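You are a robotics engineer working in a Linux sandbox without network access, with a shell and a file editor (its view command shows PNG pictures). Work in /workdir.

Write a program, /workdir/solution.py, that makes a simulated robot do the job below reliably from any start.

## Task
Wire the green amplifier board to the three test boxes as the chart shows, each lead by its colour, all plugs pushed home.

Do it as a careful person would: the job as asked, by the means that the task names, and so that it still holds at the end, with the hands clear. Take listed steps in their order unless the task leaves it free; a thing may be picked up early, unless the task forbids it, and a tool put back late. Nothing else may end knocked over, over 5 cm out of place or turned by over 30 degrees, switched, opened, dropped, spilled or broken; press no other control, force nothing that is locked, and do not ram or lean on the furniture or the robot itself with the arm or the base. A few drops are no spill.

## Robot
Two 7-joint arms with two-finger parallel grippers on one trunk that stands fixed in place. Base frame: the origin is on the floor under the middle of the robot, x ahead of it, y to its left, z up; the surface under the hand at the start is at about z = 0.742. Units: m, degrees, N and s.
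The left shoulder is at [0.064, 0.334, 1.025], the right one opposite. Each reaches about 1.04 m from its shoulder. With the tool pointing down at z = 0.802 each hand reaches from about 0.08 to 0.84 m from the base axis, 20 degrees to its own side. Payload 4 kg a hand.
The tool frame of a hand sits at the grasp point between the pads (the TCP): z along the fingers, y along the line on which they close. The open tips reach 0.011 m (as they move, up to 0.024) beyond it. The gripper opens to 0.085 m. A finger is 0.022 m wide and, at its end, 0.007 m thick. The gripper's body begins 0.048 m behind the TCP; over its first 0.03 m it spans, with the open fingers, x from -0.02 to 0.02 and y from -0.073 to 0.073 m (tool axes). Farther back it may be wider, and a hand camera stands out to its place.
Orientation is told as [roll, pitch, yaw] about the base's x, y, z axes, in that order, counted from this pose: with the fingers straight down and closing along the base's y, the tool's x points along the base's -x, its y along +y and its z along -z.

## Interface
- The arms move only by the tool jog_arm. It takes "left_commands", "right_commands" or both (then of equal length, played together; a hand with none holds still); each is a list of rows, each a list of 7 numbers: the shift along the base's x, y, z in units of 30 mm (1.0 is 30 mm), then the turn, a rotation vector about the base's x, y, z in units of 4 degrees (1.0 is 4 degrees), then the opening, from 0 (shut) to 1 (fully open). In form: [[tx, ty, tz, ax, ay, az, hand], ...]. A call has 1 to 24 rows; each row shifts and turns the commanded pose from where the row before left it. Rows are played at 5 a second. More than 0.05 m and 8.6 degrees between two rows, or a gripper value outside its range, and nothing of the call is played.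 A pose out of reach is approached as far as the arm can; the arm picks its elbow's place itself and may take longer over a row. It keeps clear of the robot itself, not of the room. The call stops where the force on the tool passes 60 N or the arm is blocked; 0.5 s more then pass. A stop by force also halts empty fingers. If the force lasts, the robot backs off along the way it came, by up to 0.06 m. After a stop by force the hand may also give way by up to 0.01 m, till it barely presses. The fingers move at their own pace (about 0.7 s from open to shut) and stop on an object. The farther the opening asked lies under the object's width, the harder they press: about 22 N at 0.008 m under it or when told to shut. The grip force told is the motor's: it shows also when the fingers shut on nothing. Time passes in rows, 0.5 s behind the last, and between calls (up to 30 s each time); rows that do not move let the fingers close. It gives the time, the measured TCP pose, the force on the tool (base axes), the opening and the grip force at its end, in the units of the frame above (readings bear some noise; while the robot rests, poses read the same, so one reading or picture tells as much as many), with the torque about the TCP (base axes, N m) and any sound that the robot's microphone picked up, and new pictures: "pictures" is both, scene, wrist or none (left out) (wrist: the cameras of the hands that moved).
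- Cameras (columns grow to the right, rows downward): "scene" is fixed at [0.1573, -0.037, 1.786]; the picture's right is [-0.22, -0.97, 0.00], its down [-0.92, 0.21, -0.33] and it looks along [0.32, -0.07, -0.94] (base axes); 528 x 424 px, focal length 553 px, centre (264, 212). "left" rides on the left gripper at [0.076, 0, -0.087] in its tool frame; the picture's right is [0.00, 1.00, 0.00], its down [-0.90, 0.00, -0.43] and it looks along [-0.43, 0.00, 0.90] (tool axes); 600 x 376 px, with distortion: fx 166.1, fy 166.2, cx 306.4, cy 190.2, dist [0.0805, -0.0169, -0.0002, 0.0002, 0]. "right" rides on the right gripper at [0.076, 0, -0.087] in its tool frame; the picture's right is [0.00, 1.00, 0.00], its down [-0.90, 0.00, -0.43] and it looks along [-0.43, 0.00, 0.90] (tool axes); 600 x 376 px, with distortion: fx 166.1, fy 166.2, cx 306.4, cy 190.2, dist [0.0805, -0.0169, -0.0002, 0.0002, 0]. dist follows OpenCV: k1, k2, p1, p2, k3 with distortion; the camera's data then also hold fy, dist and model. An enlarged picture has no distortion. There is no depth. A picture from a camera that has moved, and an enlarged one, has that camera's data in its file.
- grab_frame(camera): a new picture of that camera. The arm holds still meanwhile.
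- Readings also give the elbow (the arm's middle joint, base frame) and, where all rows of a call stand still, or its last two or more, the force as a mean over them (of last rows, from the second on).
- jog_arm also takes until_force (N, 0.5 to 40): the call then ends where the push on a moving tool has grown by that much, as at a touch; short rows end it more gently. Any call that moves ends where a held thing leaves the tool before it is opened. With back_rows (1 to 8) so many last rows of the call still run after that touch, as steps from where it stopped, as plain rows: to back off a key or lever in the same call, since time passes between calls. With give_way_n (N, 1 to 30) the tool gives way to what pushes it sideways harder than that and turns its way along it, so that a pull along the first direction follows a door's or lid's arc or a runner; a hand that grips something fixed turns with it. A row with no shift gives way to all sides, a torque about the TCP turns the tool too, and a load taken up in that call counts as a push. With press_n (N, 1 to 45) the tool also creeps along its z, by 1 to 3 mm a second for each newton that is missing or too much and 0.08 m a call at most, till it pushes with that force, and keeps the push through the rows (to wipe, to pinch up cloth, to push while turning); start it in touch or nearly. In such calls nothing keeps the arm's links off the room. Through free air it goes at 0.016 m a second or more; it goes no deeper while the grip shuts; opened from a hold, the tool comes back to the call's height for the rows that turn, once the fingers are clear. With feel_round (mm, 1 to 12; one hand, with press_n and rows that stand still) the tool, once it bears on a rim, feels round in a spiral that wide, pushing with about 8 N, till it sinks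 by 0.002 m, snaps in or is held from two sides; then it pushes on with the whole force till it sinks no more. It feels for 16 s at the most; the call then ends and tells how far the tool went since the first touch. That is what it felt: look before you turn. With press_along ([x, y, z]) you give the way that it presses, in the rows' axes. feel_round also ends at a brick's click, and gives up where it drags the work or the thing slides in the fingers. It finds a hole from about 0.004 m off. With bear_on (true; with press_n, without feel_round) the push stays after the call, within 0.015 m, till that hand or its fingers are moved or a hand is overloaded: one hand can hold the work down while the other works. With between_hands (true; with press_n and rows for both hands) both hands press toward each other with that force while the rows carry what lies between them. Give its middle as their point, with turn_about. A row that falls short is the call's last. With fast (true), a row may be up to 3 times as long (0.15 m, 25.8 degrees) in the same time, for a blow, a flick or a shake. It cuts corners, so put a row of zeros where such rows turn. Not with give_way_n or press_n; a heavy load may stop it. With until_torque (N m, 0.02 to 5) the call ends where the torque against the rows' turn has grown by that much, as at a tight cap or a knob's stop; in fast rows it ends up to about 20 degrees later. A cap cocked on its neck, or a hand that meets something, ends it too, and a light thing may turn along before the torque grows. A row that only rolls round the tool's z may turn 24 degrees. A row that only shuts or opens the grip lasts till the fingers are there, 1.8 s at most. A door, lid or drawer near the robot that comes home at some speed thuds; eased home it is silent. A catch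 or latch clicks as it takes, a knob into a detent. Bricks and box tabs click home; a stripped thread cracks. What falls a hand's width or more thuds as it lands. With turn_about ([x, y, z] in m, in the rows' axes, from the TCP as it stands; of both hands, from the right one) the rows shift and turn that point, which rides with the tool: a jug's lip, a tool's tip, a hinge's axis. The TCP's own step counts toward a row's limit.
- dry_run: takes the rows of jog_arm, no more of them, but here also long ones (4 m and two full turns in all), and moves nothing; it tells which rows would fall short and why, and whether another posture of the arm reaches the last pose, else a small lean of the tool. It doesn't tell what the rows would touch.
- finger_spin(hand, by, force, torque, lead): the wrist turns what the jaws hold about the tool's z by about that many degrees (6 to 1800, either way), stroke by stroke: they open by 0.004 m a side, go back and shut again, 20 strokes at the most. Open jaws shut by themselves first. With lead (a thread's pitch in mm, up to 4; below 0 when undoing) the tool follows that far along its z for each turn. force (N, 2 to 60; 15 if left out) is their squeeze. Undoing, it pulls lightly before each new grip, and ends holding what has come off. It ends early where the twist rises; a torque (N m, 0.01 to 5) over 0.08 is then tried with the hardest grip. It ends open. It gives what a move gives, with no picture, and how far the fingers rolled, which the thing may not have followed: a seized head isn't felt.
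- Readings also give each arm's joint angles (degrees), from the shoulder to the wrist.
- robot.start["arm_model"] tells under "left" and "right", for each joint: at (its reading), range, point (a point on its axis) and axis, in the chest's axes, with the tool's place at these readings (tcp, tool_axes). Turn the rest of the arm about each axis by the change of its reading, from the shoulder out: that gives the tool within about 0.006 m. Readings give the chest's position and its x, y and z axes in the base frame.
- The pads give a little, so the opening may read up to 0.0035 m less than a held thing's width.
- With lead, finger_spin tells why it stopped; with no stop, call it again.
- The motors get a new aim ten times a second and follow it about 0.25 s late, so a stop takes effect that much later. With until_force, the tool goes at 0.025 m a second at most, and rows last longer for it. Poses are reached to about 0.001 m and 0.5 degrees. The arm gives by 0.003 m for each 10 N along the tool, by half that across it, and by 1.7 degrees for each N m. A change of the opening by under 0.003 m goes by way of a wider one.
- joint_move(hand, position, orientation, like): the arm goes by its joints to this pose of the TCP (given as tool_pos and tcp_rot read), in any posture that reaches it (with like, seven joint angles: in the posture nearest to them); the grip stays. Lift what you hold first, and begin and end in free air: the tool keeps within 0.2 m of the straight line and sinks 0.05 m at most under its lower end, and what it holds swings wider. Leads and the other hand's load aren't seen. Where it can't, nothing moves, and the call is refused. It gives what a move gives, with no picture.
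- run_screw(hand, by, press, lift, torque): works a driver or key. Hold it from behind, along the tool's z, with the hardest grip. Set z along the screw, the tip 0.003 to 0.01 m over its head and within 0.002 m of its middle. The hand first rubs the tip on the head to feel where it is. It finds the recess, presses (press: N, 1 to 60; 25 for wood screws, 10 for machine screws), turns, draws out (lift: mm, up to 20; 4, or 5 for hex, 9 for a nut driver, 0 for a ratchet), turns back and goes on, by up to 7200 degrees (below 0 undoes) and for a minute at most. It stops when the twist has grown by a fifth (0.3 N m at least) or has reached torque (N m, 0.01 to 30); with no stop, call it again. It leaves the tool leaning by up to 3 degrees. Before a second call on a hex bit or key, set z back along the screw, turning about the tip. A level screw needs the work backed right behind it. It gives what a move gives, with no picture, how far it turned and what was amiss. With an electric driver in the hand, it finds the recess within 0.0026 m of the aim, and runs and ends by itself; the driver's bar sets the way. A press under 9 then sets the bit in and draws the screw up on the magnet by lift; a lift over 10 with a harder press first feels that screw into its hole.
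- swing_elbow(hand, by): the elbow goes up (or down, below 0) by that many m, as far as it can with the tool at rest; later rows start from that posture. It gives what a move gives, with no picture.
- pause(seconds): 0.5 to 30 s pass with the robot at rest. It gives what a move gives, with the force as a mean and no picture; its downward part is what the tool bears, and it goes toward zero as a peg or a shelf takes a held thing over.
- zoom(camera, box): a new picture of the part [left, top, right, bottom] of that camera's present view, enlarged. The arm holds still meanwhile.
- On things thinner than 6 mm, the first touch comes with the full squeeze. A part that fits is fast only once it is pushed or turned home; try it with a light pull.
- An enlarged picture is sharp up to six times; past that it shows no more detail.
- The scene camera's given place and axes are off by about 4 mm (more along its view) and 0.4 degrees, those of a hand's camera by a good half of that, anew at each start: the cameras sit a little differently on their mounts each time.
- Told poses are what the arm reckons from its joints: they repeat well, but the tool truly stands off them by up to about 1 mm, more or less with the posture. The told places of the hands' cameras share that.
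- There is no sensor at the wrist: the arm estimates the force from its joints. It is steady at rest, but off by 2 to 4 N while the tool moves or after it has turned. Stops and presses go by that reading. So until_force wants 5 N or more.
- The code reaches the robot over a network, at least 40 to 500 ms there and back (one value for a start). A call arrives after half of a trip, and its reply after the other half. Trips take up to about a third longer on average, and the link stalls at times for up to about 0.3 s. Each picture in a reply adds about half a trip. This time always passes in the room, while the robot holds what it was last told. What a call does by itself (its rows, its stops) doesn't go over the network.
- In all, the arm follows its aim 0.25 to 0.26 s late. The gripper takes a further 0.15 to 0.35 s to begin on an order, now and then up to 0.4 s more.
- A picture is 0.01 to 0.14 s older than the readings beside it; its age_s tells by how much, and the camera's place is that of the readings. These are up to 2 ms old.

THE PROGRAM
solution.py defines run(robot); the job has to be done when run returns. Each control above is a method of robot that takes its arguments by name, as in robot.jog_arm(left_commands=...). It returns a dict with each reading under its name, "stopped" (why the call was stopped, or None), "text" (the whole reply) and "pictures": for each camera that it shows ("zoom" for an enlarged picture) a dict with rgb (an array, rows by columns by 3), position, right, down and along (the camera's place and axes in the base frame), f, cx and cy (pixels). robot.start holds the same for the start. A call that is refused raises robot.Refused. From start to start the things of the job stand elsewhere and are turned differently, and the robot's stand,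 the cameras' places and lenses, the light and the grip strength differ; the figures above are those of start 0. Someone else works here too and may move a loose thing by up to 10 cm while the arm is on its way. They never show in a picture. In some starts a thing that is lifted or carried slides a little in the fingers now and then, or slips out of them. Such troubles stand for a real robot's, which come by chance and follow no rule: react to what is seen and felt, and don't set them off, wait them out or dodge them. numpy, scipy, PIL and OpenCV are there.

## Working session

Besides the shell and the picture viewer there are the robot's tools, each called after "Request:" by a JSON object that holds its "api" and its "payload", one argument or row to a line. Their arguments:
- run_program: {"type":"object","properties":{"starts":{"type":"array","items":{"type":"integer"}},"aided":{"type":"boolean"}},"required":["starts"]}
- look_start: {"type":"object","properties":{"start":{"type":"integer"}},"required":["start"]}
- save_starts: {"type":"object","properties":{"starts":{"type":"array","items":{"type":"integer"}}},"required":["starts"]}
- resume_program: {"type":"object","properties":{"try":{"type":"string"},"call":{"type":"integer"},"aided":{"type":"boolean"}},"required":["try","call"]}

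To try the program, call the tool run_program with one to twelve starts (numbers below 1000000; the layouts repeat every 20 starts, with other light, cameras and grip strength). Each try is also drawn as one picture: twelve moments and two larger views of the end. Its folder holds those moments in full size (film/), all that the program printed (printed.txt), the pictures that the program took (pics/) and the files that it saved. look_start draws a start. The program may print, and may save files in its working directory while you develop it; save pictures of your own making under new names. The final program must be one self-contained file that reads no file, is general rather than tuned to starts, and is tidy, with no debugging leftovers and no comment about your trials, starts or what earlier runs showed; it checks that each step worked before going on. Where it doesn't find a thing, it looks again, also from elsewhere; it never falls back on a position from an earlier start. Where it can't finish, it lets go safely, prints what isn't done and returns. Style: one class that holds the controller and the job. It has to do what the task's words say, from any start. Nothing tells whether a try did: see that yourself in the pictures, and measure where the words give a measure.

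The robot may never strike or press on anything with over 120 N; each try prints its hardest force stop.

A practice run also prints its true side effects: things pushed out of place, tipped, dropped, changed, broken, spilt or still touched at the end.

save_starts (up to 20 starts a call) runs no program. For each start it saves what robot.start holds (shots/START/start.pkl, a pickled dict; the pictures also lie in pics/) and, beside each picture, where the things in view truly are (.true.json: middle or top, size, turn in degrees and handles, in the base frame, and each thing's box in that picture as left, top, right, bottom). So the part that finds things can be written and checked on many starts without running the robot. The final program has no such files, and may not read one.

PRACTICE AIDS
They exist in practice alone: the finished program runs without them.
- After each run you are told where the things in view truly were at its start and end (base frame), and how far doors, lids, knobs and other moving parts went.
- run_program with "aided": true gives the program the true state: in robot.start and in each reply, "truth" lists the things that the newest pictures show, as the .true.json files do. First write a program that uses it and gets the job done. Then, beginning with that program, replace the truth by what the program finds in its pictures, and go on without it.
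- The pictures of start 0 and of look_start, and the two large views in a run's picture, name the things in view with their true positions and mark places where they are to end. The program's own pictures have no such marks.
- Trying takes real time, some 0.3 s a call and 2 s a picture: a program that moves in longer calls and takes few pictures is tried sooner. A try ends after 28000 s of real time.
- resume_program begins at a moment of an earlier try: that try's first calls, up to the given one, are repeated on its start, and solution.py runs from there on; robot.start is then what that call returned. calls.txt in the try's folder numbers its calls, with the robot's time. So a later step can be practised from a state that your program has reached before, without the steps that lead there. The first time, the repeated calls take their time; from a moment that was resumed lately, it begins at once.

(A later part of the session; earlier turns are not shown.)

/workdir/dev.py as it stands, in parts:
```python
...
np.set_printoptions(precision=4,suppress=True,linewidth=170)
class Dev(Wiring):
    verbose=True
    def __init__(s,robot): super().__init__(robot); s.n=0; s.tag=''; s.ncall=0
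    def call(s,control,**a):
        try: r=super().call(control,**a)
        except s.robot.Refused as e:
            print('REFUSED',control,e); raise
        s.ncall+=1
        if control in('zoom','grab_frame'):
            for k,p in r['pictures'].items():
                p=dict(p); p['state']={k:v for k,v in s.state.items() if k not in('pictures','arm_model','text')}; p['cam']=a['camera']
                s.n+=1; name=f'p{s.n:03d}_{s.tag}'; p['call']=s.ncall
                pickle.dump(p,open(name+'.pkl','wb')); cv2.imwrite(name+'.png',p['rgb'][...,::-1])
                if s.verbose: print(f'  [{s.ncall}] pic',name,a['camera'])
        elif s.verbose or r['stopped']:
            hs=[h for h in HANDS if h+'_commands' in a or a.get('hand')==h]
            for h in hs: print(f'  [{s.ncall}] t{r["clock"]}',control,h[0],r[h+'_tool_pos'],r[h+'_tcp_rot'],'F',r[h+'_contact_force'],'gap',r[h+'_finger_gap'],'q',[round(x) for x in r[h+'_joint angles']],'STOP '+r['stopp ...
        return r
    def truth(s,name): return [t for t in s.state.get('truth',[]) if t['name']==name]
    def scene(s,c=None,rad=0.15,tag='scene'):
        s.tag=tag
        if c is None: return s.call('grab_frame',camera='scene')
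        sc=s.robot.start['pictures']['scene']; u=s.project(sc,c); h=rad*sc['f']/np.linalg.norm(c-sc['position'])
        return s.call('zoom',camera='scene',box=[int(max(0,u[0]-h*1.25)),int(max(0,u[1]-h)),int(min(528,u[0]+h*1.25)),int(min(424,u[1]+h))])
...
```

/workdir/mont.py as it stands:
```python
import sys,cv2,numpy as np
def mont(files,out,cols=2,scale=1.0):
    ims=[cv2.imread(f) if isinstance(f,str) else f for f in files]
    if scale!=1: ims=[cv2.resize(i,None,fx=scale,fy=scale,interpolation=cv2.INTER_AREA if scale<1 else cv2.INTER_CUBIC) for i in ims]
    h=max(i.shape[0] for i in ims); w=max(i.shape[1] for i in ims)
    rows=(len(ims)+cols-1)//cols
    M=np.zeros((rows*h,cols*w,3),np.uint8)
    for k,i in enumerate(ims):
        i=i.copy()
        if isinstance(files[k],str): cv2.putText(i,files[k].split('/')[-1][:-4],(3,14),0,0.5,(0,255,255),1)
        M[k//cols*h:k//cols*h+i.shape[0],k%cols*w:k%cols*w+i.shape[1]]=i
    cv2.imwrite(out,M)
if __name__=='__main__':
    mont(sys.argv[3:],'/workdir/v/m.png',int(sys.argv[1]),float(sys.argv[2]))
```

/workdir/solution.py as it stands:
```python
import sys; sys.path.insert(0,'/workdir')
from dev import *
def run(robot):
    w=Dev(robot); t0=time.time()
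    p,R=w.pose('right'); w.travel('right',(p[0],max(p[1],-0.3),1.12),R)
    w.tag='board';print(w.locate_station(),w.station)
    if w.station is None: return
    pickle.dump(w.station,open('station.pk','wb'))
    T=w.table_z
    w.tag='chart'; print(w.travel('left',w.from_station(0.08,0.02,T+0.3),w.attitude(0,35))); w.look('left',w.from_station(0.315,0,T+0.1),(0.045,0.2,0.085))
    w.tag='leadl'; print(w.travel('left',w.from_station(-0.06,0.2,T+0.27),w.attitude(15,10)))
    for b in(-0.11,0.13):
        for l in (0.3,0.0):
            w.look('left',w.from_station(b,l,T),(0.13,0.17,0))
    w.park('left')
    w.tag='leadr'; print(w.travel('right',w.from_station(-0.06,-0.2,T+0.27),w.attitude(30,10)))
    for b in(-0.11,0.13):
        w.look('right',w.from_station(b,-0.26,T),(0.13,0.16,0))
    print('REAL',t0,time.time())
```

Request:
{"api": "run_program", "payload": {
  "starts": [0,2,3,5,7,8],
  "aided": true
}}

```text
start 0: the program ran to its end; ended at 21 s after 14 calls; force stops 0; side effects: none; picture: runs/009_start0/film.png
truly, at the start (base frame, m): red test lead middle [0.489, -0.364, 0.744]; red plug middle [0.397, -0.332, 0.747], turned 81.0 degrees; red plug middle [0.392, -0.368, 0.747], turned 81.0 degrees; black test lead middle [0.597, 0.175, 0.744]; black plug middle [0.502, 0.193, 0.747], turned 89.0 degrees; black plug middle [0.502, 0.157, 0.747], turned 89.0 degrees; yellow test lead middle [0.386, -0.329, 0.746]; yellow plug middle [0.29, -0.341, 0.747], turned 113.0 degrees; yellow plug middle [0.304, -0.375, 0.747], turned 113.0 degrees; green test lead middle [0.377, -0.055, 0.773]; green plug middle [0.298, -0.06, 0.747], turned 95.0 degrees; green plug middle [0.301, -0.096, 0.747], turned 95.0 degrees; blue test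 lead middle [0.42, 0.083, 0.744]; blue plug middle [0.327, 0.06, 0.747], turned 115.0 degrees; blue plug middle [0.342, 0.027, 0.747], turned 115.0 degrees; white test lead middle [0.514, -0.439, 0.744]
truly, at the end (base frame, m): red test lead middle [0.489, -0.364, 0.744]; red plug middle [0.397, -0.332, 0.747], turned 81.0 degrees; red plug middle [0.392, -0.368, 0.747], turned 81.0 degrees; black test lead middle [0.597, 0.175, 0.744]; black plug middle [0.502, 0.193, 0.747], turned 89.0 degrees; black plug middle [0.502, 0.157, 0.747], turned 89.0 degrees; yellow test lead middle [0.386, -0.329, 0.746]; yellow plug middle [0.29, -0.341, 0.747], turned 113.0 degrees; yellow plug middle [0.304, -0.375, 0.747], turned 113.0 degrees; green test lead middle [0.377, -0.055, 0.773]; green plug middle [0.298, -0.06, 0.747], turned 95.0 degrees; green plug middle [0.301, -0.096, 0.747], turned 95.0 degrees; blue test lead middle [0.42, 0.083, 0.744]; blue plug middle [0.327, 0.06, 0.747], turned 115.0 degrees; blue plug middle [0.342, 0.027, 0.747], turned 115.0 degrees; white test lead middle [0.514, -0.439, 0.744]
  [1] t4.1 joint_move r [0.4026, -0.2999, 1.1202] [0.1, 0.1, 0.0] F [-0.8, -0.1, 1.1] gap 0.0851 q [73, 27, 105, 90, -26, 97, -149] 
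  [2] t5.8 jog_arm l [0.52, -0.0513, 0.9998] [0.3, -11.8, 0.0] F [0.2, 1.0, 0.1] gap 0.0851 q [42, 36, -4, 66, 12, 70, 132] 
  [3] pic p001_board left
True (array([ 0.45 , -0.172,  0.777]), array([[1., 0., 0.],
       [0., 1., 0.],
       [0., 0., 1.]]))
  [4] t7.9 jog_arm l [0.5301, -0.1512, 1.0424] [-0.2, -34.9, 0.1] F [0.5, -0.3, 0.5] gap 0.0851 q [62, 37, 6, 64, 29, 62, 112] 
True
  [5] pic p002_chart left
  [6] t10.6 jog_arm l [0.3896, 0.0275, 1.0124] [-0.4, -10.3, 14.8] F [0.4, -0.5, 0.5] gap 0.0851 q [51, 17, 3, 94, 9, 65, 114] 
True
  [7] pic p003_leadl left
  [8] pic p004_leadl left
  [9] pic p005_leadl left
  [10] pic p006_leadl left
  [11] t14.2 jog_arm l [0.4504, 0.2012, 1.08] [0.4, -10.1, 0.2] F [1.2, -0.5, -0.6] gap 0.0851 q [27, 7, 7, 94, 3, 70, 159] 
  [12] t19.7 joint_move r [0.3902, -0.3723, 1.0124] [0.3, -10.0, 30.0] F [-0.1, 0.4, -0.6] gap 0.0851 q [-1, 0, 13, 114, -8, 59, -132] 
True
  [13] pic p007_leadr right
  [14] pic p008_leadr right
REAL 1798008121.6221356 1798008134.9812176

start 2: the program ran to its end; ended at 21 s after 16 calls; force stops 0; side effects: none; picture: runs/009_start2/film.png
truly, at the start (base frame, m): red test lead middle [0.539, -0.259, 0.744]; red plug middle [0.445, -0.238, 0.747], turned 88.0 degrees; red plug middle [0.444, -0.274, 0.747], turned 88.0 degrees; black test lead middle [0.525, 0.322, 0.744]; black plug middle [0.435, 0.288, 0.747], turned 121.0 degrees; black plug middle [0.453, 0.258, 0.747], turned 121.0 degrees; yellow test lead middle [0.391, -0.265, 0.744]; yellow plug middle [0.307, -0.232, 0.747], turned 112.0 degrees; yellow plug middle [0.32, -0.265, 0.747], turned 112.0 degrees; green test lead middle [0.579, 0.144, 0.744]; green plug middle [0.482, 0.144, 0.747], turned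 100.0 degrees; green plug middle [0.489, 0.109, 0.747], turned 100.0 degrees; blue test lead middle [0.448, 0.15, 0.744]; blue plug middle [0.367, 0.154, 0.747], turned 74.0 degrees; blue plug middle [0.356, 0.119, 0.747], turned 74.0 degrees; white test lead middle [0.56, -0.442, 0.744]
truly, at the end (base frame, m): red test lead middle [0.539, -0.259, 0.744]; red plug middle [0.445, -0.238, 0.747], turned 88.0 degrees; red plug middle [0.444, -0.274, 0.747], turned 88.0 degrees; black test lead middle [0.525, 0.322, 0.744]; black plug middle [0.435, 0.288, 0.747], turned 121.0 degrees; black plug middle [0.453, 0.258, 0.747], turned 121.0 degrees; yellow test lead middle [0.391, -0.265, 0.744]; yellow plug middle [0.307, -0.232, 0.747], turned 112.0 degrees; yellow plug middle [0.32, -0.265, 0.747], turned 112.0 degrees; green test lead middle [0.579, 0.144, 0.744]; green plug middle [0.482, 0.144, 0.747], turned 100.0 degrees; green plug middle [0.489, 0.109, 0.747], turned 100.0 degrees; blue test lead middle [0.448, 0.15, 0.744]; blue plug middle [0.367, 0.154, 0.747], turned 74.0 degrees; blue plug middle [0.356, 0.119, 0.747], turned 74.0 degrees; white test lead middle [0.56, -0.442, 0.744]
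  [1] t1.9 jog_arm r [0.5381, -0.2995, 1.1202] [-0.1, -0.1, 0.0] F [0.8, 3.4, 0.6] gap 0.0851 q [40, 34, 73, 65, -33, 101, -157] 
  [2] t3.7 jog_arm l [0.5203, -0.0507, 0.9997] [0.0, -11.6, 0.2] F [0.3, -0.5, 0.5] gap 0.0851 q [34, 37, -18, 66, 21, 72, 126] 
  [3] pic p001_board left
  [4] t6.1 jog_arm l [0.4492, 0.1007, 1.0007] [-0.1, -12.4, -0.4] F [0.8, -2.1, 1.2] gap 0.0851 q [18, 16, -21, 99, 16, 57, 134] 
  [5] pic p002_board left
True (array([ 0.454, -0.07 ,  0.777]), array([[1., 0., 0.],
       [0., 1., 0.],
       [0., 0., 1.]]))
  [6] t8.7 jog_arm l [0.5344, -0.0512, 1.0419] [-0.1, -34.8, 0.2] F [-0.2, 0.3, 0.7] gap 0.0851 q [44, 27, -13, 83, 42, 56, 106] 
True
  [7] pic p003_chart left
  [8] t11.5 jog_arm l [0.3929, 0.1313, 1.0118] [0.0, -10.4, 14.9] F [1.6, -1.0, 0.7] gap 0.0851 q [23, 9, -17, 104, 13, 61, 120] 
True
  [9] pic p004_leadl left
  [10] pic p005_leadl left
  [11] pic p006_leadl left
  [12] pic p007_leadl left
  [13] t15.3 jog_arm l [0.4503, 0.1998, 1.0801] [0.2, -9.9, 0.0] F [0.1, -1.3, 0.7] gap 0.0851 q [10, 8, -13, 93, 6, 71, 156] 
  [14] t19.6 joint_move r [0.3938, -0.2699, 1.0124] [0.2, -9.9, 29.7] F [3.6, 2.4, 0.1] gap 0.0851 q [13, 0, 7, 114, -5, 57, -154] 
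True
  [15] pic p008_leadr right
  [16] pic p009_leadr right
REAL 1798008099.644111 1798008118.2314122

start 3: the program ran to its end; ended at 20 s after 14 calls; force stops 0; side effects: none; picture: runs/009_start3/film.png
truly, at the start (base frame, m): red test lead middle [0.507, -0.294, 0.744]; red plug middle [0.448, -0.235, 0.747], turned 105.0 degrees; red plug middle [0.457, -0.269, 0.747], turned 105.0 degrees; black test lead middle [0.694, 0.212, 0.744]; black plug middle [0.6, 0.188, 0.747], turned 115.0 degrees; black plug middle [0.615, 0.155, 0.747], turned 115.0 degrees; yellow test lead middle [0.542, -0.408, 0.744]; yellow plug middle [0.445, -0.417, 0.747], turned 106.0 degrees; yellow plug middle [0.455, -0.451, 0.747], turned 106.0 degrees; green test lead middle [0.593, 0.04, 0.748]; green plug middle [0.498, 0.027, 0.747], turned 110.0 degrees; green plug middle [0.511, -0.007, 0.747], turned 110.0 degrees; blue test lead middle [0.702, 0.04, 0.744]; blue plug middle [0.625, 0.098, 0.747], turned 63.0 degrees; blue plug middle [0.609, 0.066, 0.747], turned 63.0 degrees; white test lead middle [0.632, -0.402, 0.746]
truly, at the end (base frame, m): red test lead middle [0.507, -0.294, 0.744]; red plug middle [0.448, -0.235, 0.747], turned 105.0 degrees; red plug middle [0.457, -0.269, 0.747], turned 105.0 degrees; black test lead middle [0.694, 0.212, 0.744]; black plug middle [0.6, 0.188, 0.747], turned 115.0 degrees; black plug middle [0.615, 0.155, 0.747], turned 115.0 degrees; yellow test lead middle [0.542, -0.408, 0.744]; yellow plug middle [0.445, -0.417, 0.747], turned 106.0 degrees; yellow plug middle [0.455, -0.451, 0.747], turned 106.0 degrees; green test lead middle [0.593, 0.04, 0.748]; green plug middle [0.498,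 0.027, 0.747], turned 110.0 degrees; green plug middle [0.511, -0.007, 0.747], turned 110.0 degrees; blue test lead middle [0.702, 0.04, 0.744]; blue plug middle [0.625, 0.098, 0.747], turned 63.0 degrees; blue plug middle [0.609, 0.066, 0.747], turned 63.0 degrees; white test lead middle [0.632, -0.402, 0.746]
  [1] t3.3 joint_move r [0.4391, -0.3, 1.1205] [0.0, -0.1, 0.2] F [0.1, 2.4, -2.4] gap 0.0851 q [63, 27, 94, 85, -27, 96, -152] 
  [2] t5.2 jog_arm l [0.5205, -0.0506, 0.9992] [-0.1, -11.9, 0.1] F [0.9, 0.8, 0.8] gap 0.0851 q [35, 36, -16, 67, 19, 71, 127] 
  [3] pic p001_board left
True (array([ 0.602, -0.168,  0.777]), array([[ 0.9998,  0.0175,  0.    ],
       [-0.0175,  0.9998, -0.    ],
       [-0.    ,  0.    ,  1.    ]]))
  [4] t8.1 jog_arm l [0.6817, -0.149, 1.0419] [0.1, -34.9, -0.2] F [0.9, 0.4, 2.1] gap 0.0851 q [45, 54, -8, 32, 34, 72, 128] 
True
  [5] pic p002_chart left
  [6] t11.7 jog_arm l [0.5457, 0.0318, 1.0116] [0.1, -10.0, 15.2] F [1.3, -1.4, 0.8] gap 0.0851 q [29, 33, -13, 68, 16, 74, 122] 
True
  [7] pic p003_leadl left
  [8] pic p004_leadl left
  [9] pic p005_leadl left
  [10] pic p006_leadl left
  [11] t16.6 jog_arm l [0.4498, 0.2002, 1.081] [-0.2, -10.2, -0.1] F [0.2, -1.0, 0.3] gap 0.0851 q [6, 8, -17, 93, 6, 70, 156] 
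  [12] t18.4 jog_arm r [0.5384, -0.3665, 1.0108] [0.3, -9.8, 29.6] F [1.0, 1.6, -1.5] gap 0.0851 q [35, 31, 69, 91, -39, 75, -110] 
True
  [13] pic p007_leadr right
  [14] pic p008_leadr right
REAL 1798008121.2096357 1798008133.9629626

start 5: the program ran to its end; ended at 28 s after 14 calls; force stops 0; side effects: none; picture: runs/009_start5/film.png
truly, at the start (base frame, m): red test lead middle [0.465, -0.31, 0.749]; red plug middle [0.402, -0.235, 0.747], turned -142.0 degrees; red plug middle [0.39, -0.26, 0.747], turned -121.0 degrees; black test lead middle [0.52, 0.203, 0.744]; black plug middle [0.424, 0.216, 0.747], turned 93.0 degrees; black plug middle [0.426, 0.18, 0.747], turned 93.0 degrees; yellow test lead middle [0.492, -0.391, 0.747]; yellow plug middle [0.408, -0.34, 0.748], turned -128.0 degrees; yellow plug middle [0.411, -0.364, 0.749], turned -96.0 degrees; green test lead middle [0.496, 0.025, 0.744]; green plug middle [0.416, 0.078, 0.748], turned 68.0 degrees; green plug middle [0.402, 0.044, 0.748], turned 68.0 degrees; blue test lead middle [0.706, 0.198, 0.744]; blue plug middle [0.61, 0.192, 0.747], turned 104.0 degrees; blue plug middle [0.619, 0.157, 0.747], turned 104.0 degrees; white test lead middle [0.687, -0.431, 0.744]
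truly, at the end (base frame, m): red test lead middle [0.465, -0.31, 0.749]; red plug middle [0.402, -0.235, 0.747], turned -142.0 degrees; red plug middle [0.39, -0.26, 0.747], turned -121.0 degrees; black test lead middle [0.52, 0.203, 0.744]; black plug middle [0.424, 0.216, 0.747], turned 93.0 degrees; black plug middle [0.426, 0.18, 0.747], turned 93.0 degrees; yellow test lead middle [0.492, -0.391, 0.747]; yellow plug middle [0.408, -0.34, 0.748], turned -128.0 degrees; yellow plug middle [0.411, -0.364, 0.749], turned -96.0 degrees; green test lead middle [0.496, 0.025, 0.744]; green plug middle [0.416, 0.078, 0.748], turned 68.0 degrees; green plug middle [0.402, 0.044, 0.748], turned 68.0 degrees; blue test lead middle [0.706, 0.198, 0.744]; blue plug middle [0.61, 0.192, 0.747], turned 104.0 degrees; blue plug middle [0.619, 0.157, 0.747], turned 104.0 degrees; white test lead middle [0.687, -0.431, 0.744]
  [1] t2.3 joint_move r [0.476, -0.262, 1.1204] [0.2, -0.2, 0.2] F [0.8, 1.3, 1.3] gap 0.0851 q [-11, 17, -28, 75, 8, 90, 164] 
  [2] t4.0 jog_arm l [0.5207, -0.0503, 0.9995] [-0.1, -11.8, -0.1] F [0.1, -1.2, -0.8] gap 0.0851 q [42, 35, -4, 67, 11, 70, 132] 
  [3] pic p001_board left
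True (array([ 0.556, -0.072,  0.777]), array([[1., 0., 0.],
       [0., 1., 0.],
       [0., 0., 1.]]))
  [4] t5.9 jog_arm l [0.6356, -0.0513, 1.0424] [0.1, -34.9, 0.0] F [-2.1, 0.0, 1.4] gap 0.0851 q [46, 36, 5, 67, 25, 53, 126] 
True
  [5] pic p002_chart left
  [6] t8.4 jog_arm l [0.4958, 0.128, 1.012] [-0.1, -10.4, 14.8] F [1.2, 0.4, 0.8] gap 0.0851 q [31, 20, 2, 90, 7, 63, 134] 
True
  [7] pic p003_leadl left
  [8] pic p004_leadl left
  [9] pic p005_leadl left
  [10] pic p006_leadl left
  [11] t10.9 jog_arm l [0.45, 0.1999, 1.0807] [-0.1, -10.3, 0.3] F [-1.0, 0.0, -0.2] gap 0.0851 q [22, 7, 1, 94, 4, 70, 158] 
  [12] t27.4 joint_move r [0.4964, -0.2721, 1.0118] [0.0, -9.9, 30.0] F [-3.0, -1.0, 1.6] gap 0.0851 q [20, 14, 20, 99, -11, 60, -146] 
True
  [13] pic p007_leadr right
  [14] pic p008_leadr right
REAL 1798008100.4068718 1798008121.6218421

start 7: the program ran to its end; ended at 19 s after 14 calls; force stops 0; side effects: none; picture: runs/009_start7/film.png
truly, at the start (base frame, m): red test lead middle [0.51, -0.4, 0.744]; red plug middle [0.433, -0.342, 0.747], turned 64.0 degrees; red plug middle [0.417, -0.374, 0.747], turned 64.0 degrees; black test lead middle [0.707, 0.104, 0.744]; black plug middle [0.63, 0.162, 0.747], turned 63.0 degrees; black plug middle [0.614, 0.13, 0.747], turned 63.0 degrees; yellow test lead middle [0.592, -0.461, 0.745]; yellow plug middle [0.519, -0.397, 0.748], turned 61.0 degrees; yellow plug middle [0.501, -0.429, 0.747], turned 60.0 degrees; green test lead middle [0.487, -0.068, 0.744]; green plug middle [0.398, -0.032, 0.748], turned 78.0 degrees; green plug middle [0.39, -0.067, 0.747], turned 78.0 degrees; blue test lead middle [0.609, 0.091, 0.744]; blue plug middle [0.512, 0.101, 0.747],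 turned 107.0 degrees; blue plug middle [0.522, 0.067, 0.747], turned 107.0 degrees; white test lead middle [0.696, -0.524, 0.744]
truly, at the end (base frame, m): red test lead middle [0.51, -0.4, 0.744]; red plug middle [0.433, -0.342, 0.747], turned 64.0 degrees; red plug middle [0.417, -0.374, 0.747], turned 64.0 degrees; black test lead middle [0.707, 0.104, 0.744]; black plug middle [0.63, 0.162, 0.747], turned 63.0 degrees; black plug middle [0.614, 0.13, 0.747], turned 63.0 degrees; yellow test lead middle [0.592, -0.461, 0.745]; yellow plug middle [0.519, -0.397, 0.748], turned 61.0 degrees; yellow plug middle [0.501, -0.429, 0.747], turned 60.0 degrees; green test lead middle [0.487, -0.068, 0.744]; green plug middle [0.398, -0.032, 0.748], turned 78.0 degrees; green plug middle [0.39, -0.067, 0.747], turned 78.0 degrees; blue test lead middle [0.609, 0.091, 0.744]; blue plug middle [0.512, 0.101, 0.747], turned 107.0 degrees; blue plug middle [0.522, 0.067, 0.747], turned 107.0 degrees; white test lead middle [0.696, -0.524, 0.744]
  [1] t2.4 joint_move r [0.4646, -0.2996, 1.1203] [-0.1, 0.0, -0.1] F [0.0, -1.3, -0.3] gap 0.0853 q [56, 27, 86, 80, -27, 97, -155] 
  [2] t4.3 jog_arm l [0.5189, -0.0508, 0.9997] [-0.1, -11.9, 0.0] F [-0.6, 1.2, 0.0] gap 0.0853 q [32, 37, -24, 67, 24, 72, 124] 
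  [3] pic p001_board left
True (array([ 0.554, -0.174,  0.777]), array([[ 0.9998,  0.0175,  0.    ],
       [-0.0175,  0.9998, -0.    ],
       [-0.    ,  0.    ,  1.    ]]))
  [4] t7.2 jog_arm l [0.6353, -0.1547, 1.0416] [0.1, -34.7, 0.2] F [-1.0, 1.8, 0.7] gap 0.0853 q [46, 49, -14, 43, 41, 70, 119] 
True
  [5] pic p002_chart left
  [6] t10.3 jog_arm l [0.4974, 0.028, 1.0131] [0.1, -10.4, 14.9] F [0.8, 1.7, 0.4] gap 0.0853 q [26, 29, -22, 77, 20, 71, 114] 
True
  [7] pic p003_leadl left
  [8] pic p004_leadl left
  [9] pic p005_leadl left
  [10] pic p006_leadl left
  [11] t15.2 jog_arm l [0.4498, 0.1995, 1.0808] [-0.4, -10.4, -0.1] F [-0.4, 1.8, 0.8] gap 0.0853 q [-1, 8, -25, 93, 8, 70, 154] 
  [12] t17.2 jog_arm r [0.4907, -0.3728, 1.0115] [0.1, -10.0, 30.1] F [0.2, -0.1, -0.8] gap 0.0853 q [40, 23, 70, 100, -33, 70, -111] 
True
  [13] pic p007_leadr right
  [14] pic p008_leadr right
REAL 1798008097.8621671 1798008113.747125

start 8: the program ran to its end; ended at 19 s after 14 calls; force stops 0; side effects: none; picture: runs/009_start8/film.png
truly, at the start (base frame, m): red test lead middle [0.38, -0.303, 0.773]; red plug middle [0.301, -0.279, 0.747], turned 81.0 degrees; red plug middle [0.295, -0.314, 0.747], turned 81.0 degrees; black test lead middle [0.38, 0.113, 0.744]; black plug middle [0.286, 0.132, 0.747], turned 89.0 degrees; black plug middle [0.285, 0.096, 0.747], turned 89.0 degrees; yellow test lead middle [0.475, -0.358, 0.744]; yellow plug middle [0.382, -0.334, 0.747], turned 87.0 degrees; yellow plug middle [0.38, -0.37, 0.747], turned 87.0 degrees; green test lead middle [0.581, 0.011, 0.744]; green plug middle [0.485, 0.025, 0.747], turned 92.0 degrees; green plug middle [0.487, -0.011, 0.747], turned 92.0 degrees; blue test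 lead middle [0.388, 0.016, 0.744]; blue plug middle [0.293, -0.002, 0.747], turned 111.0 degrees; blue plug middle [0.306, -0.035, 0.747], turned 111.0 degrees; white test lead middle [0.499, -0.504, 0.744]
truly, at the end (base frame, m): red test lead middle [0.38, -0.303, 0.773]; red plug middle [0.301, -0.279, 0.747], turned 81.0 degrees; red plug middle [0.295, -0.314, 0.747], turned 81.0 degrees; black test lead middle [0.38, 0.113, 0.744]; black plug middle [0.286, 0.132, 0.747], turned 89.0 degrees; black plug middle [0.285, 0.096, 0.747], turned 89.0 degrees; yellow test lead middle [0.475, -0.358, 0.744]; yellow plug middle [0.382, -0.334, 0.747], turned 87.0 degrees; yellow plug middle [0.38, -0.37, 0.747], turned 87.0 degrees; green test lead middle [0.581, 0.011, 0.744]; green plug middle [0.485, 0.025, 0.747], turned 92.0 degrees; green plug middle [0.487, -0.011, 0.747], turned 92.0 degrees; blue test lead middle [0.388, 0.016, 0.744]; blue plug middle [0.293, -0.002, 0.747], turned 111.0 degrees; blue plug middle [0.306, -0.035, 0.747], turned 111.0 degrees; white test lead middle [0.499, -0.504, 0.744]
  [1] t3.0 joint_move r [0.4232, -0.2997, 1.12] [-0.1, 0.0, -0.2] F [-0.4, -1.5, -0.7] gap 0.0853 q [68, 23, 93, 87, -23, 94, -156] 
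  [2] t4.6 jog_arm l [0.5204, -0.0497, 1.0002] [0.2, -11.9, -0.2] F [-1.1, 0.6, 0.4] gap 0.0853 q [49, 35, 10, 67, 2, 69, 138] 
  [3] pic p001_board left
True (array([ 0.456, -0.168,  0.777]), array([[ 0.9998,  0.0175,  0.    ],
       [-0.0175,  0.9998, -0.    ],
       [-0.    ,  0.    ,  1.    ]]))
  [4] t6.5 jog_arm l [0.5362, -0.1497, 1.0416] [-0.3, -34.8, 0.6] F [-1.2, -0.4, -0.2] gap 0.0853 q [67, 38, 19, 64, 19, 59, 118] 
True
  [5] pic p002_chart left
  [6] t8.9 jog_arm l [0.3989, 0.0331, 1.0127] [-0.4, -10.3, 15.0] F [0.1, 2.0, 1.5] gap 0.0853 q [60, 18, 17, 93, 4, 64, 120] 
True
  [7] pic p003_leadl left
  [8] pic p004_leadl left
  [9] pic p005_leadl left
  [10] pic p006_leadl left
  [11] t13.6 joint_move l [0.4504, 0.2004, 1.08] [0.0, -9.8, 0.1] F [0.6, 0.3, 0.8] gap 0.0853 q [-4, 9, -29, 92, 9, 71, 153] 
  [12] t18.5 joint_move r [0.3924, -0.3665, 1.0122] [0.0, -10.1, 30.0] F [0.6, 0.0, -1.3] gap 0.0853 q [4, 0, 17, 114, -8, 59, -133] 
True
  [13] pic p007_leadr right
  [14] pic p008_leadr right
REAL 1798008099.2794604 1798008117.080845
```

```bash
cd /workdir; grep REAL runs/*/printed.txt
```

```text
runs/009_start0/printed.txt:REAL 1798008121.6221356 1798008134.9812176
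runs/009_start2/printed.txt:REAL 1798008099.644111 1798008118.2314122
runs/009_start3/printed.txt:REAL 1798008121.2096357 1798008133.9629626
runs/009_start5/printed.txt:REAL 1798008100.4068718 1798008121.6218421
runs/009_start7/printed.txt:REAL 1798008097.8621671 1798008113.747125
runs/009_start8/printed.txt:REAL 1798008099.2794604 1798008117.080845
```

```bash
cd /workdir; python3 - <<'E'
s=open('dev.py').read()
s=s.replace("class Dev(Wiring):","""import builtins
_log=None
def log(*a):
    global _log
    if _log is None: _log=open('log.txt','a') if '/runs/' in os.getcwd() or not os.getcwd().startswith('/workdir') else sys.stdout
    builtins.print(*a,file=_log,flush=True)
class Dev(Wiring):""").replace("print('REFUSED'","log('REFUSED'").replace("print(f'  [","log(f'  [")
open('dev.py','w').write(s)
s=open('solution.py').read().replace('print(','log(').replace("    log('REAL',t0,time.time())\n","    print(os.getcwd())\n")
open('solution.py','w').write(s)
E
python3 mont.py 3 0.8 runs/009_start2/p001_board.png runs/009_start2/p002_board.png runs/009_start2/p003_chart.png runs/009_start0/p00[2-8]*.png runs/009_start7/p002*.png runs/009_start8/p002*.png
```

```text
(no output)
```

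View /workdir/v/m.png

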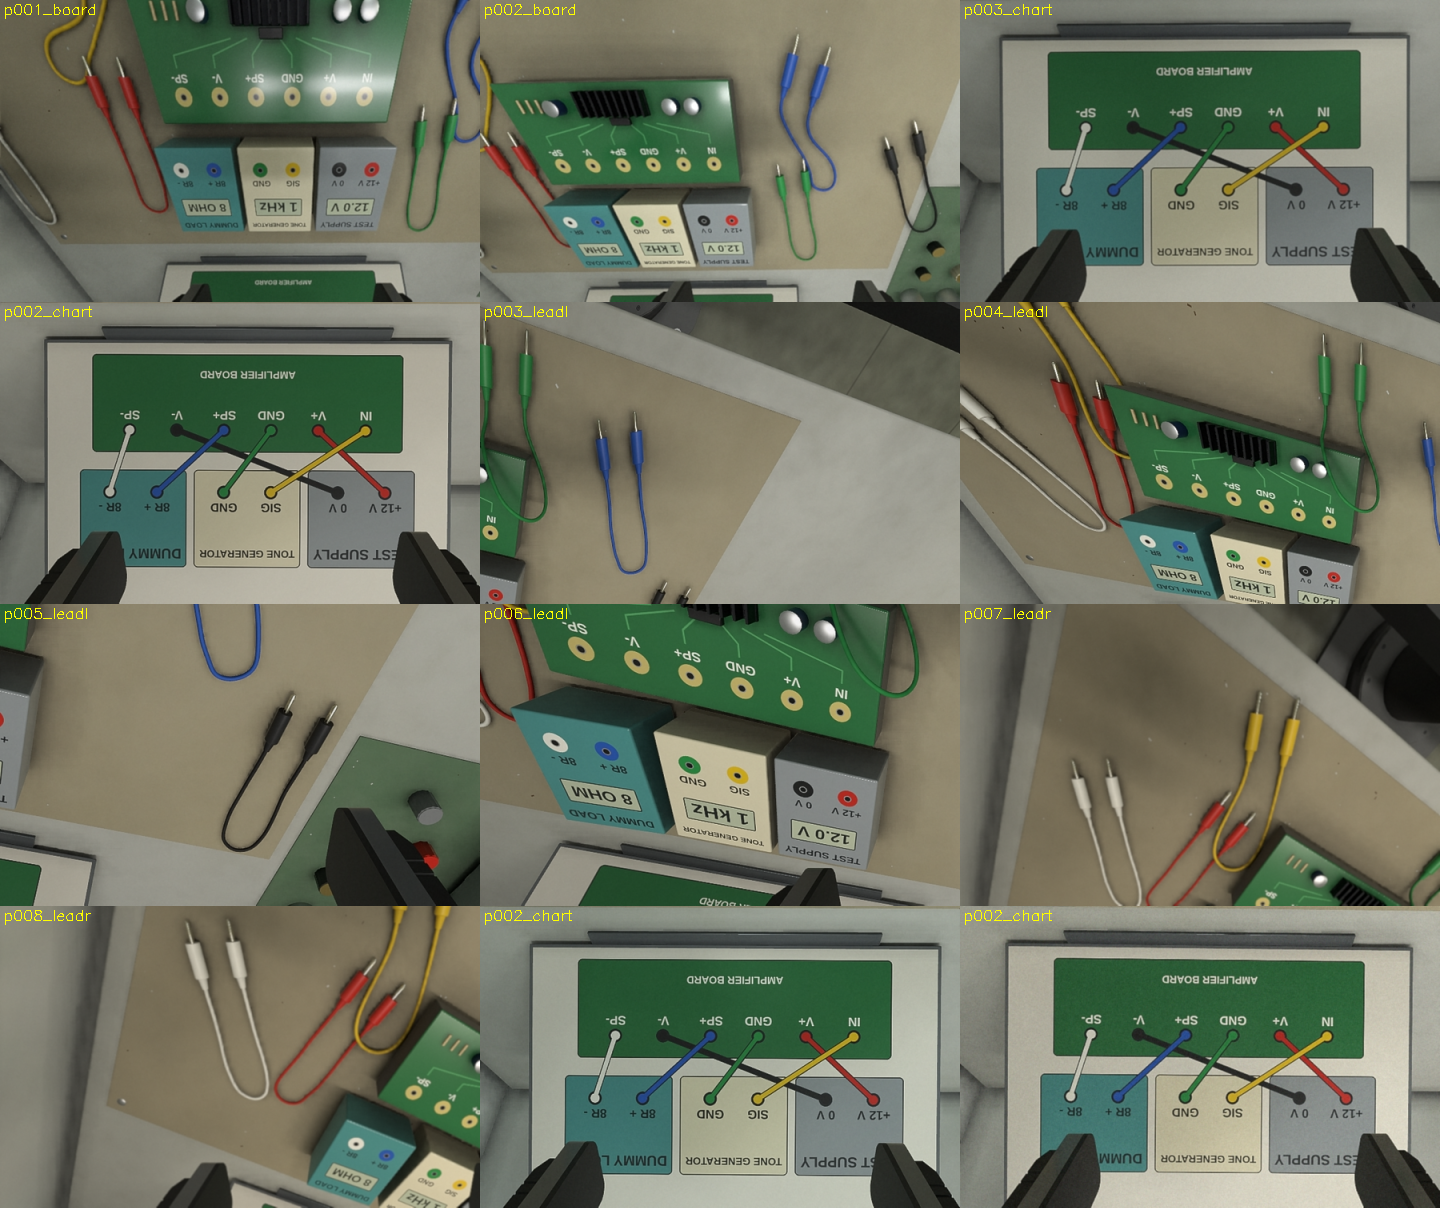

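Request:
{"api": "run_program", "payload": {
  "starts": [9,12,13,14,17,18,19,21],
  "aided": true
}}

```text
start 9: the program ran to its end; ended at 30 s after 14 calls; force stops 0; side effects: none; picture: runs/010_start9/film.png
truly, at the start (base frame, m): red test lead middle [0.544, -0.23, 0.744]; red plug middle [0.448, -0.217, 0.747], turned 93.0 degrees; red plug middle [0.45, -0.253, 0.747], turned 93.0 degrees; black test lead middle [0.579, 0.337, 0.744]; black plug middle [0.489, 0.303, 0.747], turned 121.0 degrees; black plug middle [0.508, 0.272, 0.747], turned 121.0 degrees; yellow test lead middle [0.68, -0.342, 0.745]; yellow plug middle [0.593, -0.297, 0.747], turned 74.0 degrees; yellow plug middle [0.594, -0.316, 0.748], turned 56.0 degrees; green test lead middle [0.479, 0.094, 0.744]; green plug middle [0.392, 0.135, 0.747], turned 75.0 degrees; green plug middle [0.383, 0.101, 0.747], turned 75.0 degrees; blue test lead middle [0.566, 0.093, 0.745]; blue plug middle [0.484, 0.139, 0.747], turned 65.0 degrees; blue plug middle [0.469, 0.106, 0.747], turned 65.0 degrees; white test lead middle [0.617, -0.382, 0.747]
truly, at the end (base frame, m): red test lead middle [0.544, -0.23, 0.744]; red plug middle [0.448, -0.217, 0.747], turned 93.0 degrees; red plug middle [0.45, -0.253, 0.747], turned 93.0 degrees; black test lead middle [0.579, 0.337, 0.744]; black plug middle [0.489, 0.303, 0.747], turned 121.0 degrees; black plug middle [0.508, 0.272, 0.747], turned 121.0 degrees; yellow test lead middle [0.68, -0.342, 0.745]; yellow plug middle [0.593, -0.297, 0.747], turned 74.0 degrees; yellow plug middle [0.594, -0.316, 0.748], turned 56.0 degrees; green test lead middle [0.479, 0.094, 0.744]; green plug middle [0.392, 0.135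, 0.747], turned 75.0 degrees; green plug middle [0.383, 0.101, 0.747], turned 75.0 degrees; blue test lead middle [0.566, 0.093, 0.745]; blue plug middle [0.484, 0.139, 0.747], turned 65.0 degrees; blue plug middle [0.469, 0.106, 0.747], turned 65.0 degrees; white test lead middle [0.617, -0.382, 0.747]
/workdir/runs/010_start9

start 12: the program ran to its end; ended at 15 s after 14 calls; force stops 0; side effects: none; picture: runs/010_start12/film.png
truly, at the start (base frame, m): red test lead middle [0.642, -0.367, 0.744]; red plug middle [0.551, -0.335, 0.747], turned 81.0 degrees; red plug middle [0.545, -0.371, 0.747], turned 81.0 degrees; black test lead middle [0.495, 0.062, 0.744]; black plug middle [0.398, 0.064, 0.747], turned 99.0 degrees; black plug middle [0.404, 0.028, 0.747], turned 99.0 degrees; yellow test lead middle [0.527, -0.383, 0.744]; yellow plug middle [0.432, -0.362, 0.747], turned 110.0 degrees; yellow plug middle [0.444, -0.395, 0.747], turned 110.0 degrees; green test lead middle [0.45, -0.039, 0.765]; green plug middle [0.384, -0.083, 0.747], turned 117.0 degrees; green plug middle [0.4, -0.115, 0.747], turned 118.0 degrees; blue test lead middle [0.665, 0.126, 0.744]; blue plug middle [0.57, 0.112, 0.747], turned 109.0 degrees; blue plug middle [0.581, 0.078, 0.747], turned 109.0 degrees; white test lead middle [0.586, -0.511, 0.744]
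truly, at the end (base frame, m): red test lead middle [0.642, -0.367, 0.744]; red plug middle [0.551, -0.335, 0.747], turned 81.0 degrees; red plug middle [0.545, -0.371, 0.747], turned 81.0 degrees; black test lead middle [0.495, 0.062, 0.744]; black plug middle [0.398, 0.064, 0.747], turned 99.0 degrees; black plug middle [0.404, 0.028, 0.747], turned 99.0 degrees; yellow test lead middle [0.527, -0.383, 0.744]; yellow plug middle [0.432, -0.362, 0.747], turned 110.0 degrees; yellow plug middle [0.444, -0.395, 0.747], turned 110.0 degrees; green test lead middle [0.45, -0.039, 0.765]; green plug middle [0.384, -0.083, 0.747], turned 117.0 degrees; green plug middle [0.4, -0.115, 0.747], turned 118.0 degrees; blue test lead middle [0.665, 0.126, 0.744]; blue plug middle [0.57, 0.112, 0.747], turned 109.0 degrees; blue plug middle [0.581, 0.078, 0.747], turned 109.0 degrees; white test lead middle [0.586, -0.511, 0.744]
/workdir/runs/010_start12

start 13: the program ran to its end; ended at 26 s after 14 calls; force stops 0; side effects: none; picture: runs/010_start13/film.png
truly, at the start (base frame, m): red test lead middle [0.497, -0.221, 0.744]; red plug middle [0.402, -0.197, 0.747], turned 93.0 degrees; red plug middle [0.404, -0.233, 0.747], turned 93.0 degrees; black test lead middle [0.707, 0.22, 0.744]; black plug middle [0.619, 0.26, 0.747], turned 76.0 degrees; black plug middle [0.611, 0.225, 0.747], turned 76.0 degrees; yellow test lead middle [0.516, -0.373, 0.75]; yellow plug middle [0.428, -0.337, 0.747], turned 79.0 degrees; yellow plug middle [0.421, -0.372, 0.747], turned 79.0 degrees; green test lead middle [0.487, 0.088, 0.744]; green plug middle [0.392, 0.102, 0.747], turned 92.0 degrees; green plug middle [0.393, 0.066, 0.747], turned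 92.0 degrees; blue test lead middle [0.563, 0.151, 0.744]; blue plug middle [0.494, 0.218, 0.747], turned 56.0 degrees; blue plug middle [0.474, 0.188, 0.747], turned 56.0 degrees; white test lead middle [0.621, -0.356, 0.744]
truly, at the end (base frame, m): red test lead middle [0.497, -0.221, 0.744]; red plug middle [0.402, -0.197, 0.747], turned 93.0 degrees; red plug middle [0.404, -0.233, 0.747], turned 93.0 degrees; black test lead middle [0.707, 0.22, 0.744]; black plug middle [0.619, 0.26, 0.747], turned 76.0 degrees; black plug middle [0.611, 0.225, 0.747], turned 76.0 degrees; yellow test lead middle [0.516, -0.373, 0.75]; yellow plug middle [0.428, -0.337, 0.747], turned 79.0 degrees; yellow plug middle [0.421, -0.372, 0.747], turned 79.0 degrees; green test lead middle [0.487, 0.088, 0.744]; green plug middle [0.392, 0.102, 0.747], turned 92.0 degrees; green plug middle [0.393, 0.066, 0.747], turned 92.0 degrees; blue test lead middle [0.563, 0.151, 0.744]; blue plug middle [0.494, 0.218, 0.747], turned 56.0 degrees; blue plug middle [0.474, 0.188, 0.747], turned 56.0 degrees; white test lead middle [0.621, -0.356, 0.744]
/workdir/runs/010_start13

start 14: the program ran to its end; ended at 17 s after 14 calls; force stops 0; side effects: none; picture: runs/010_start14/film.png
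truly, at the start (base frame, m): red test lead middle [0.617, -0.278, 0.749]; red plug middle [0.523, -0.26, 0.747], turned 91.0 degrees; red plug middle [0.523, -0.296, 0.747], turned 91.0 degrees; black test lead middle [0.742, 0.268, 0.744]; black plug middle [0.648, 0.291, 0.747], turned 87.0 degrees; black plug middle [0.646, 0.255, 0.747], turned 87.0 degrees; yellow test lead middle [0.69, -0.251, 0.744]; yellow plug middle [0.601, -0.288, 0.747], turned 124.0 degrees; yellow plug middle [0.621, -0.318, 0.747], turned 123.0 degrees; green test lead middle [0.628, 0.152, 0.744]; green plug middle [0.531, 0.145, 0.747], turned 108.0 degrees; green plug middle [0.542, 0.111, 0.747], turned 108.0 degrees; blue test lead middle [0.718, 0.202, 0.744]; blue plug middle [0.623, 0.217, 0.747], turned 91.0 degrees; blue plug middle [0.624, 0.181, 0.747], turned 91.0 degrees; white test lead middle [0.612, -0.37, 0.744]
truly, at the end (base frame, m): red test lead middle [0.617, -0.278, 0.749]; red plug middle [0.523, -0.26, 0.747], turned 91.0 degrees; red plug middle [0.523, -0.296, 0.747], turned 91.0 degrees; black test lead middle [0.742, 0.268, 0.744]; black plug middle [0.648, 0.291, 0.747], turned 87.0 degrees; black plug middle [0.646, 0.255, 0.747], turned 87.0 degrees; yellow test lead middle [0.69, -0.251, 0.744]; yellow plug middle [0.601, -0.288, 0.747], turned 124.0 degrees; yellow plug middle [0.621, -0.318, 0.747], turned 123.0 degrees; green test lead middle [0.628, 0.152, 0.744]; green plug middle [0.531, 0.145, 0.747], turned 108.0 degrees; green plug middle [0.542, 0.111, 0.747], turned 108.0 degrees; blue test lead middle [0.718, 0.202, 0.744]; blue plug middle [0.623, 0.217, 0.747], turned 91.0 degrees; blue plug middle [0.624, 0.181, 0.747], turned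 91.0 degrees; white test lead middle [0.612, -0.37, 0.744]
/workdir/runs/010_start14

start 17: the program ran to its end; ended at 26 s after 14 calls; force stops 0; side effects: none; picture: runs/010_start17/film.png
truly, at the start (base frame, m): red test lead middle [0.575, -0.265, 0.744]; red plug middle [0.483, -0.246, 0.747], turned 84.0 degrees; red plug middle [0.48, -0.282, 0.747], turned 84.0 degrees; black test lead middle [0.588, 0.203, 0.749]; black plug middle [0.525, 0.276, 0.747], turned -142.0 degrees; black plug middle [0.511, 0.25, 0.748], turned -115.0 degrees; yellow test lead middle [0.695, -0.277, 0.744]; yellow plug middle [0.601, -0.3, 0.747], turned 115.0 degrees; yellow plug middle [0.616, -0.333, 0.747], turned 115.0 degrees; green test lead middle [0.758, 0.149, 0.744]; green plug middle [0.664, 0.132, 0.747], turned 111.0 degrees; green plug middle [0.676, 0.098, 0.747], turned 111.0 degrees; blue test lead middle [0.636, 0.211, 0.746]; blue plug middle [0.55, 0.199, 0.748], turned 114.0 degrees; blue plug middle [0.54, 0.18, 0.747], turned 105.0 degrees; white test lead middle [0.603, -0.385, 0.744]
truly, at the end (base frame, m): red test lead middle [0.575, -0.265, 0.744]; red plug middle [0.483, -0.246, 0.747], turned 84.0 degrees; red plug middle [0.48, -0.282, 0.747], turned 84.0 degrees; black test lead middle [0.588, 0.203, 0.749]; black plug middle [0.525, 0.276, 0.747], turned -142.0 degrees; black plug middle [0.511, 0.25, 0.748], turned -115.0 degrees; yellow test lead middle [0.695, -0.277, 0.744]; yellow plug middle [0.601, -0.3, 0.747], turned 115.0 degrees; yellow plug middle [0.616, -0.333, 0.747], turned 115.0 degrees; green test lead middle [0.758, 0.149, 0.744]; green plug middle [0.664, 0.132, 0.747], turned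 111.0 degrees; green plug middle [0.676, 0.098, 0.747], turned 111.0 degrees; blue test lead middle [0.636, 0.211, 0.746]; blue plug middle [0.55, 0.199, 0.748], turned 114.0 degrees; blue plug middle [0.54, 0.18, 0.747], turned 105.0 degrees; white test lead middle [0.603, -0.385, 0.744]
/workdir/runs/010_start17

start 18: the program ran to its end; ended at 31 s after 14 calls; force stops 0; side effects: none; picture: runs/010_start18/film.png
truly, at the start (base frame, m): red test lead middle [0.58, -0.281, 0.744]; red plug middle [0.505, -0.222, 0.747], turned 63.0 degrees; red plug middle [0.489, -0.254, 0.747], turned 63.0 degrees; black test lead middle [0.616, 0.224, 0.744]; black plug middle [0.52, 0.214, 0.747], turned 106.0 degrees; black plug middle [0.53, 0.18, 0.747], turned 106.0 degrees; yellow test lead middle [0.74, -0.275, 0.744]; yellow plug middle [0.646, -0.298, 0.747], turned 115.0 degrees; yellow plug middle [0.662, -0.331, 0.747], turned 115.0 degrees; green test lead middle [0.594, 0.038, 0.744]; green plug middle [0.509, 0.084, 0.747], turned 72.0 degrees; green plug middle [0.498, 0.049, 0.747], turned 72.0 degrees; blue test lead middle [0.789, 0.16, 0.744]; blue plug middle [0.707, 0.21, 0.747], turned 69.0 degrees; blue plug middle [0.694, 0.177, 0.747], turned 69.0 degrees; white test lead middle [0.678, -0.372, 0.744]
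truly, at the end (base frame, m): red test lead middle [0.58, -0.281, 0.744]; red plug middle [0.505, -0.222, 0.747], turned 63.0 degrees; red plug middle [0.489, -0.254, 0.747], turned 63.0 degrees; black test lead middle [0.616, 0.224, 0.744]; black plug middle [0.52, 0.214, 0.747], turned 106.0 degrees; black plug middle [0.53, 0.18, 0.747], turned 106.0 degrees; yellow test lead middle [0.74, -0.275, 0.744]; yellow plug middle [0.646, -0.298, 0.747], turned 115.0 degrees; yellow plug middle [0.662, -0.331, 0.747], turned 115.0 degrees; green test lead middle [0.594, 0.038, 0.744]; green plug middle [0.509, 0.084, 0.747], turned 72.0 degrees; green plug middle [0.498, 0.049, 0.747], turned 72.0 degrees; blue test lead middle [0.789, 0.16, 0.744]; blue plug middle [0.707, 0.21, 0.747], turned 69.0 degrees; blue plug middle [0.694, 0.177, 0.747], turned 69.0 degrees; white test lead middle [0.678, -0.372, 0.744]
/workdir/runs/010_start18

start 19: the program ran to its end; ended at 27 s after 14 calls; force stops 0; side effects: none; picture: runs/010_start19/film.png
truly, at the start (base frame, m): red test lead middle [0.546, -0.28, 0.744]; red plug middle [0.452, -0.256, 0.747], turned 86.0 degrees; red plug middle [0.45, -0.292, 0.747], turned 86.0 degrees; black test lead middle [0.665, 0.261, 0.744]; black plug middle [0.573, 0.29, 0.747], turned 83.0 degrees; black plug middle [0.569, 0.254, 0.747], turned 83.0 degrees; yellow test lead middle [0.566, -0.371, 0.744]; yellow plug middle [0.474, -0.338, 0.747], turned 81.0 degrees; yellow plug middle [0.469, -0.374, 0.747], turned 81.0 degrees; green test lead middle [0.544, 0.1, 0.744]; green plug middle [0.447, 0.094, 0.747], turned 104.0 degrees; green plug middle [0.456, 0.059, 0.747], turned 104.0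 degrees; blue test lead middle [0.57, 0.165, 0.744]; blue plug middle [0.496, 0.227, 0.747], turned 61.0 degrees; blue plug middle [0.478, 0.196, 0.747], turned 61.0 degrees; white test lead middle [0.739, -0.299, 0.744]
truly, at the end (base frame, m): red test lead middle [0.546, -0.28, 0.744]; red plug middle [0.452, -0.256, 0.747], turned 86.0 degrees; red plug middle [0.45, -0.292, 0.747], turned 86.0 degrees; black test lead middle [0.665, 0.261, 0.744]; black plug middle [0.573, 0.29, 0.747], turned 83.0 degrees; black plug middle [0.569, 0.254, 0.747], turned 83.0 degrees; yellow test lead middle [0.566, -0.371, 0.744]; yellow plug middle [0.474, -0.338, 0.747], turned 81.0 degrees; yellow plug middle [0.469, -0.374, 0.747], turned 81.0 degrees; green test lead middle [0.544, 0.1, 0.744]; green plug middle [0.447, 0.094, 0.747], turned 104.0 degrees; green plug middle [0.456, 0.059, 0.747], turned 104.0 degrees; blue test lead middle [0.57, 0.165, 0.744]; blue plug middle [0.496, 0.227, 0.747], turned 61.0 degrees; blue plug middle [0.478, 0.196, 0.747], turned 61.0 degrees; white test lead middle [0.739, -0.299, 0.744]
/workdir/runs/010_start19

start 21: the program ran to its end; ended at 17 s after 14 calls; force stops 0; side effects: none; picture: runs/010_start21/film.png
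truly, at the start (base frame, m): red test lead middle [0.557, -0.318, 0.744]; red plug middle [0.462, -0.301, 0.747], turned 91.0 degrees; red plug middle [0.462, -0.337, 0.747], turned 91.0 degrees; black test lead middle [0.625, 0.192, 0.744]; black plug middle [0.544, 0.245, 0.747], turned 67.0 degrees; black plug middle [0.53, 0.212, 0.747], turned 67.0 degrees; yellow test lead middle [0.576, -0.403, 0.744]; yellow plug middle [0.482, -0.383, 0.747], turned 90.0 degrees; yellow plug middle [0.481, -0.419, 0.747], turned 90.0 degrees; green test lead middle [0.772, 0.1, 0.744]; green plug middle [0.677, 0.087, 0.747], turned 108.0 degrees; green plug middle [0.688, 0.053, 0.747], turned 108.0 degrees; blue test lead middle [0.538, 0.152, 0.744]; blue plug middle [0.442, 0.151, 0.747], turned 101.0 degrees; blue plug middle [0.449, 0.116, 0.747], turned 101.0 degrees; white test lead middle [0.653, -0.445, 0.744]
truly, at the end (base frame, m): red test lead middle [0.557, -0.318, 0.744]; red plug middle [0.462, -0.301, 0.747], turned 91.0 degrees; red plug middle [0.462, -0.337, 0.747], turned 91.0 degrees; black test lead middle [0.625, 0.192, 0.744]; black plug middle [0.544, 0.245, 0.747], turned 67.0 degrees; black plug middle [0.53, 0.212, 0.747], turned 67.0 degrees; yellow test lead middle [0.576, -0.403, 0.744]; yellow plug middle [0.482, -0.383, 0.747], turned 90.0 degrees; yellow plug middle [0.481, -0.419, 0.747], turned 90.0 degrees; green test lead middle [0.772, 0.1, 0.744]; green plug middle [0.677, 0.087, 0.747], turned 108.0 degrees; green plug middle [0.688, 0.053, 0.747], turned 108.0 degrees; blue test lead middle [0.538, 0.152, 0.744]; blue plug middle [0.442, 0.151, 0.747], turned 101.0 degrees; blue plug middle [0.449, 0.116, 0.747], turned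 101.0 degrees; white test lead middle [0.653, -0.445, 0.744]
/workdir/runs/010_start21
```

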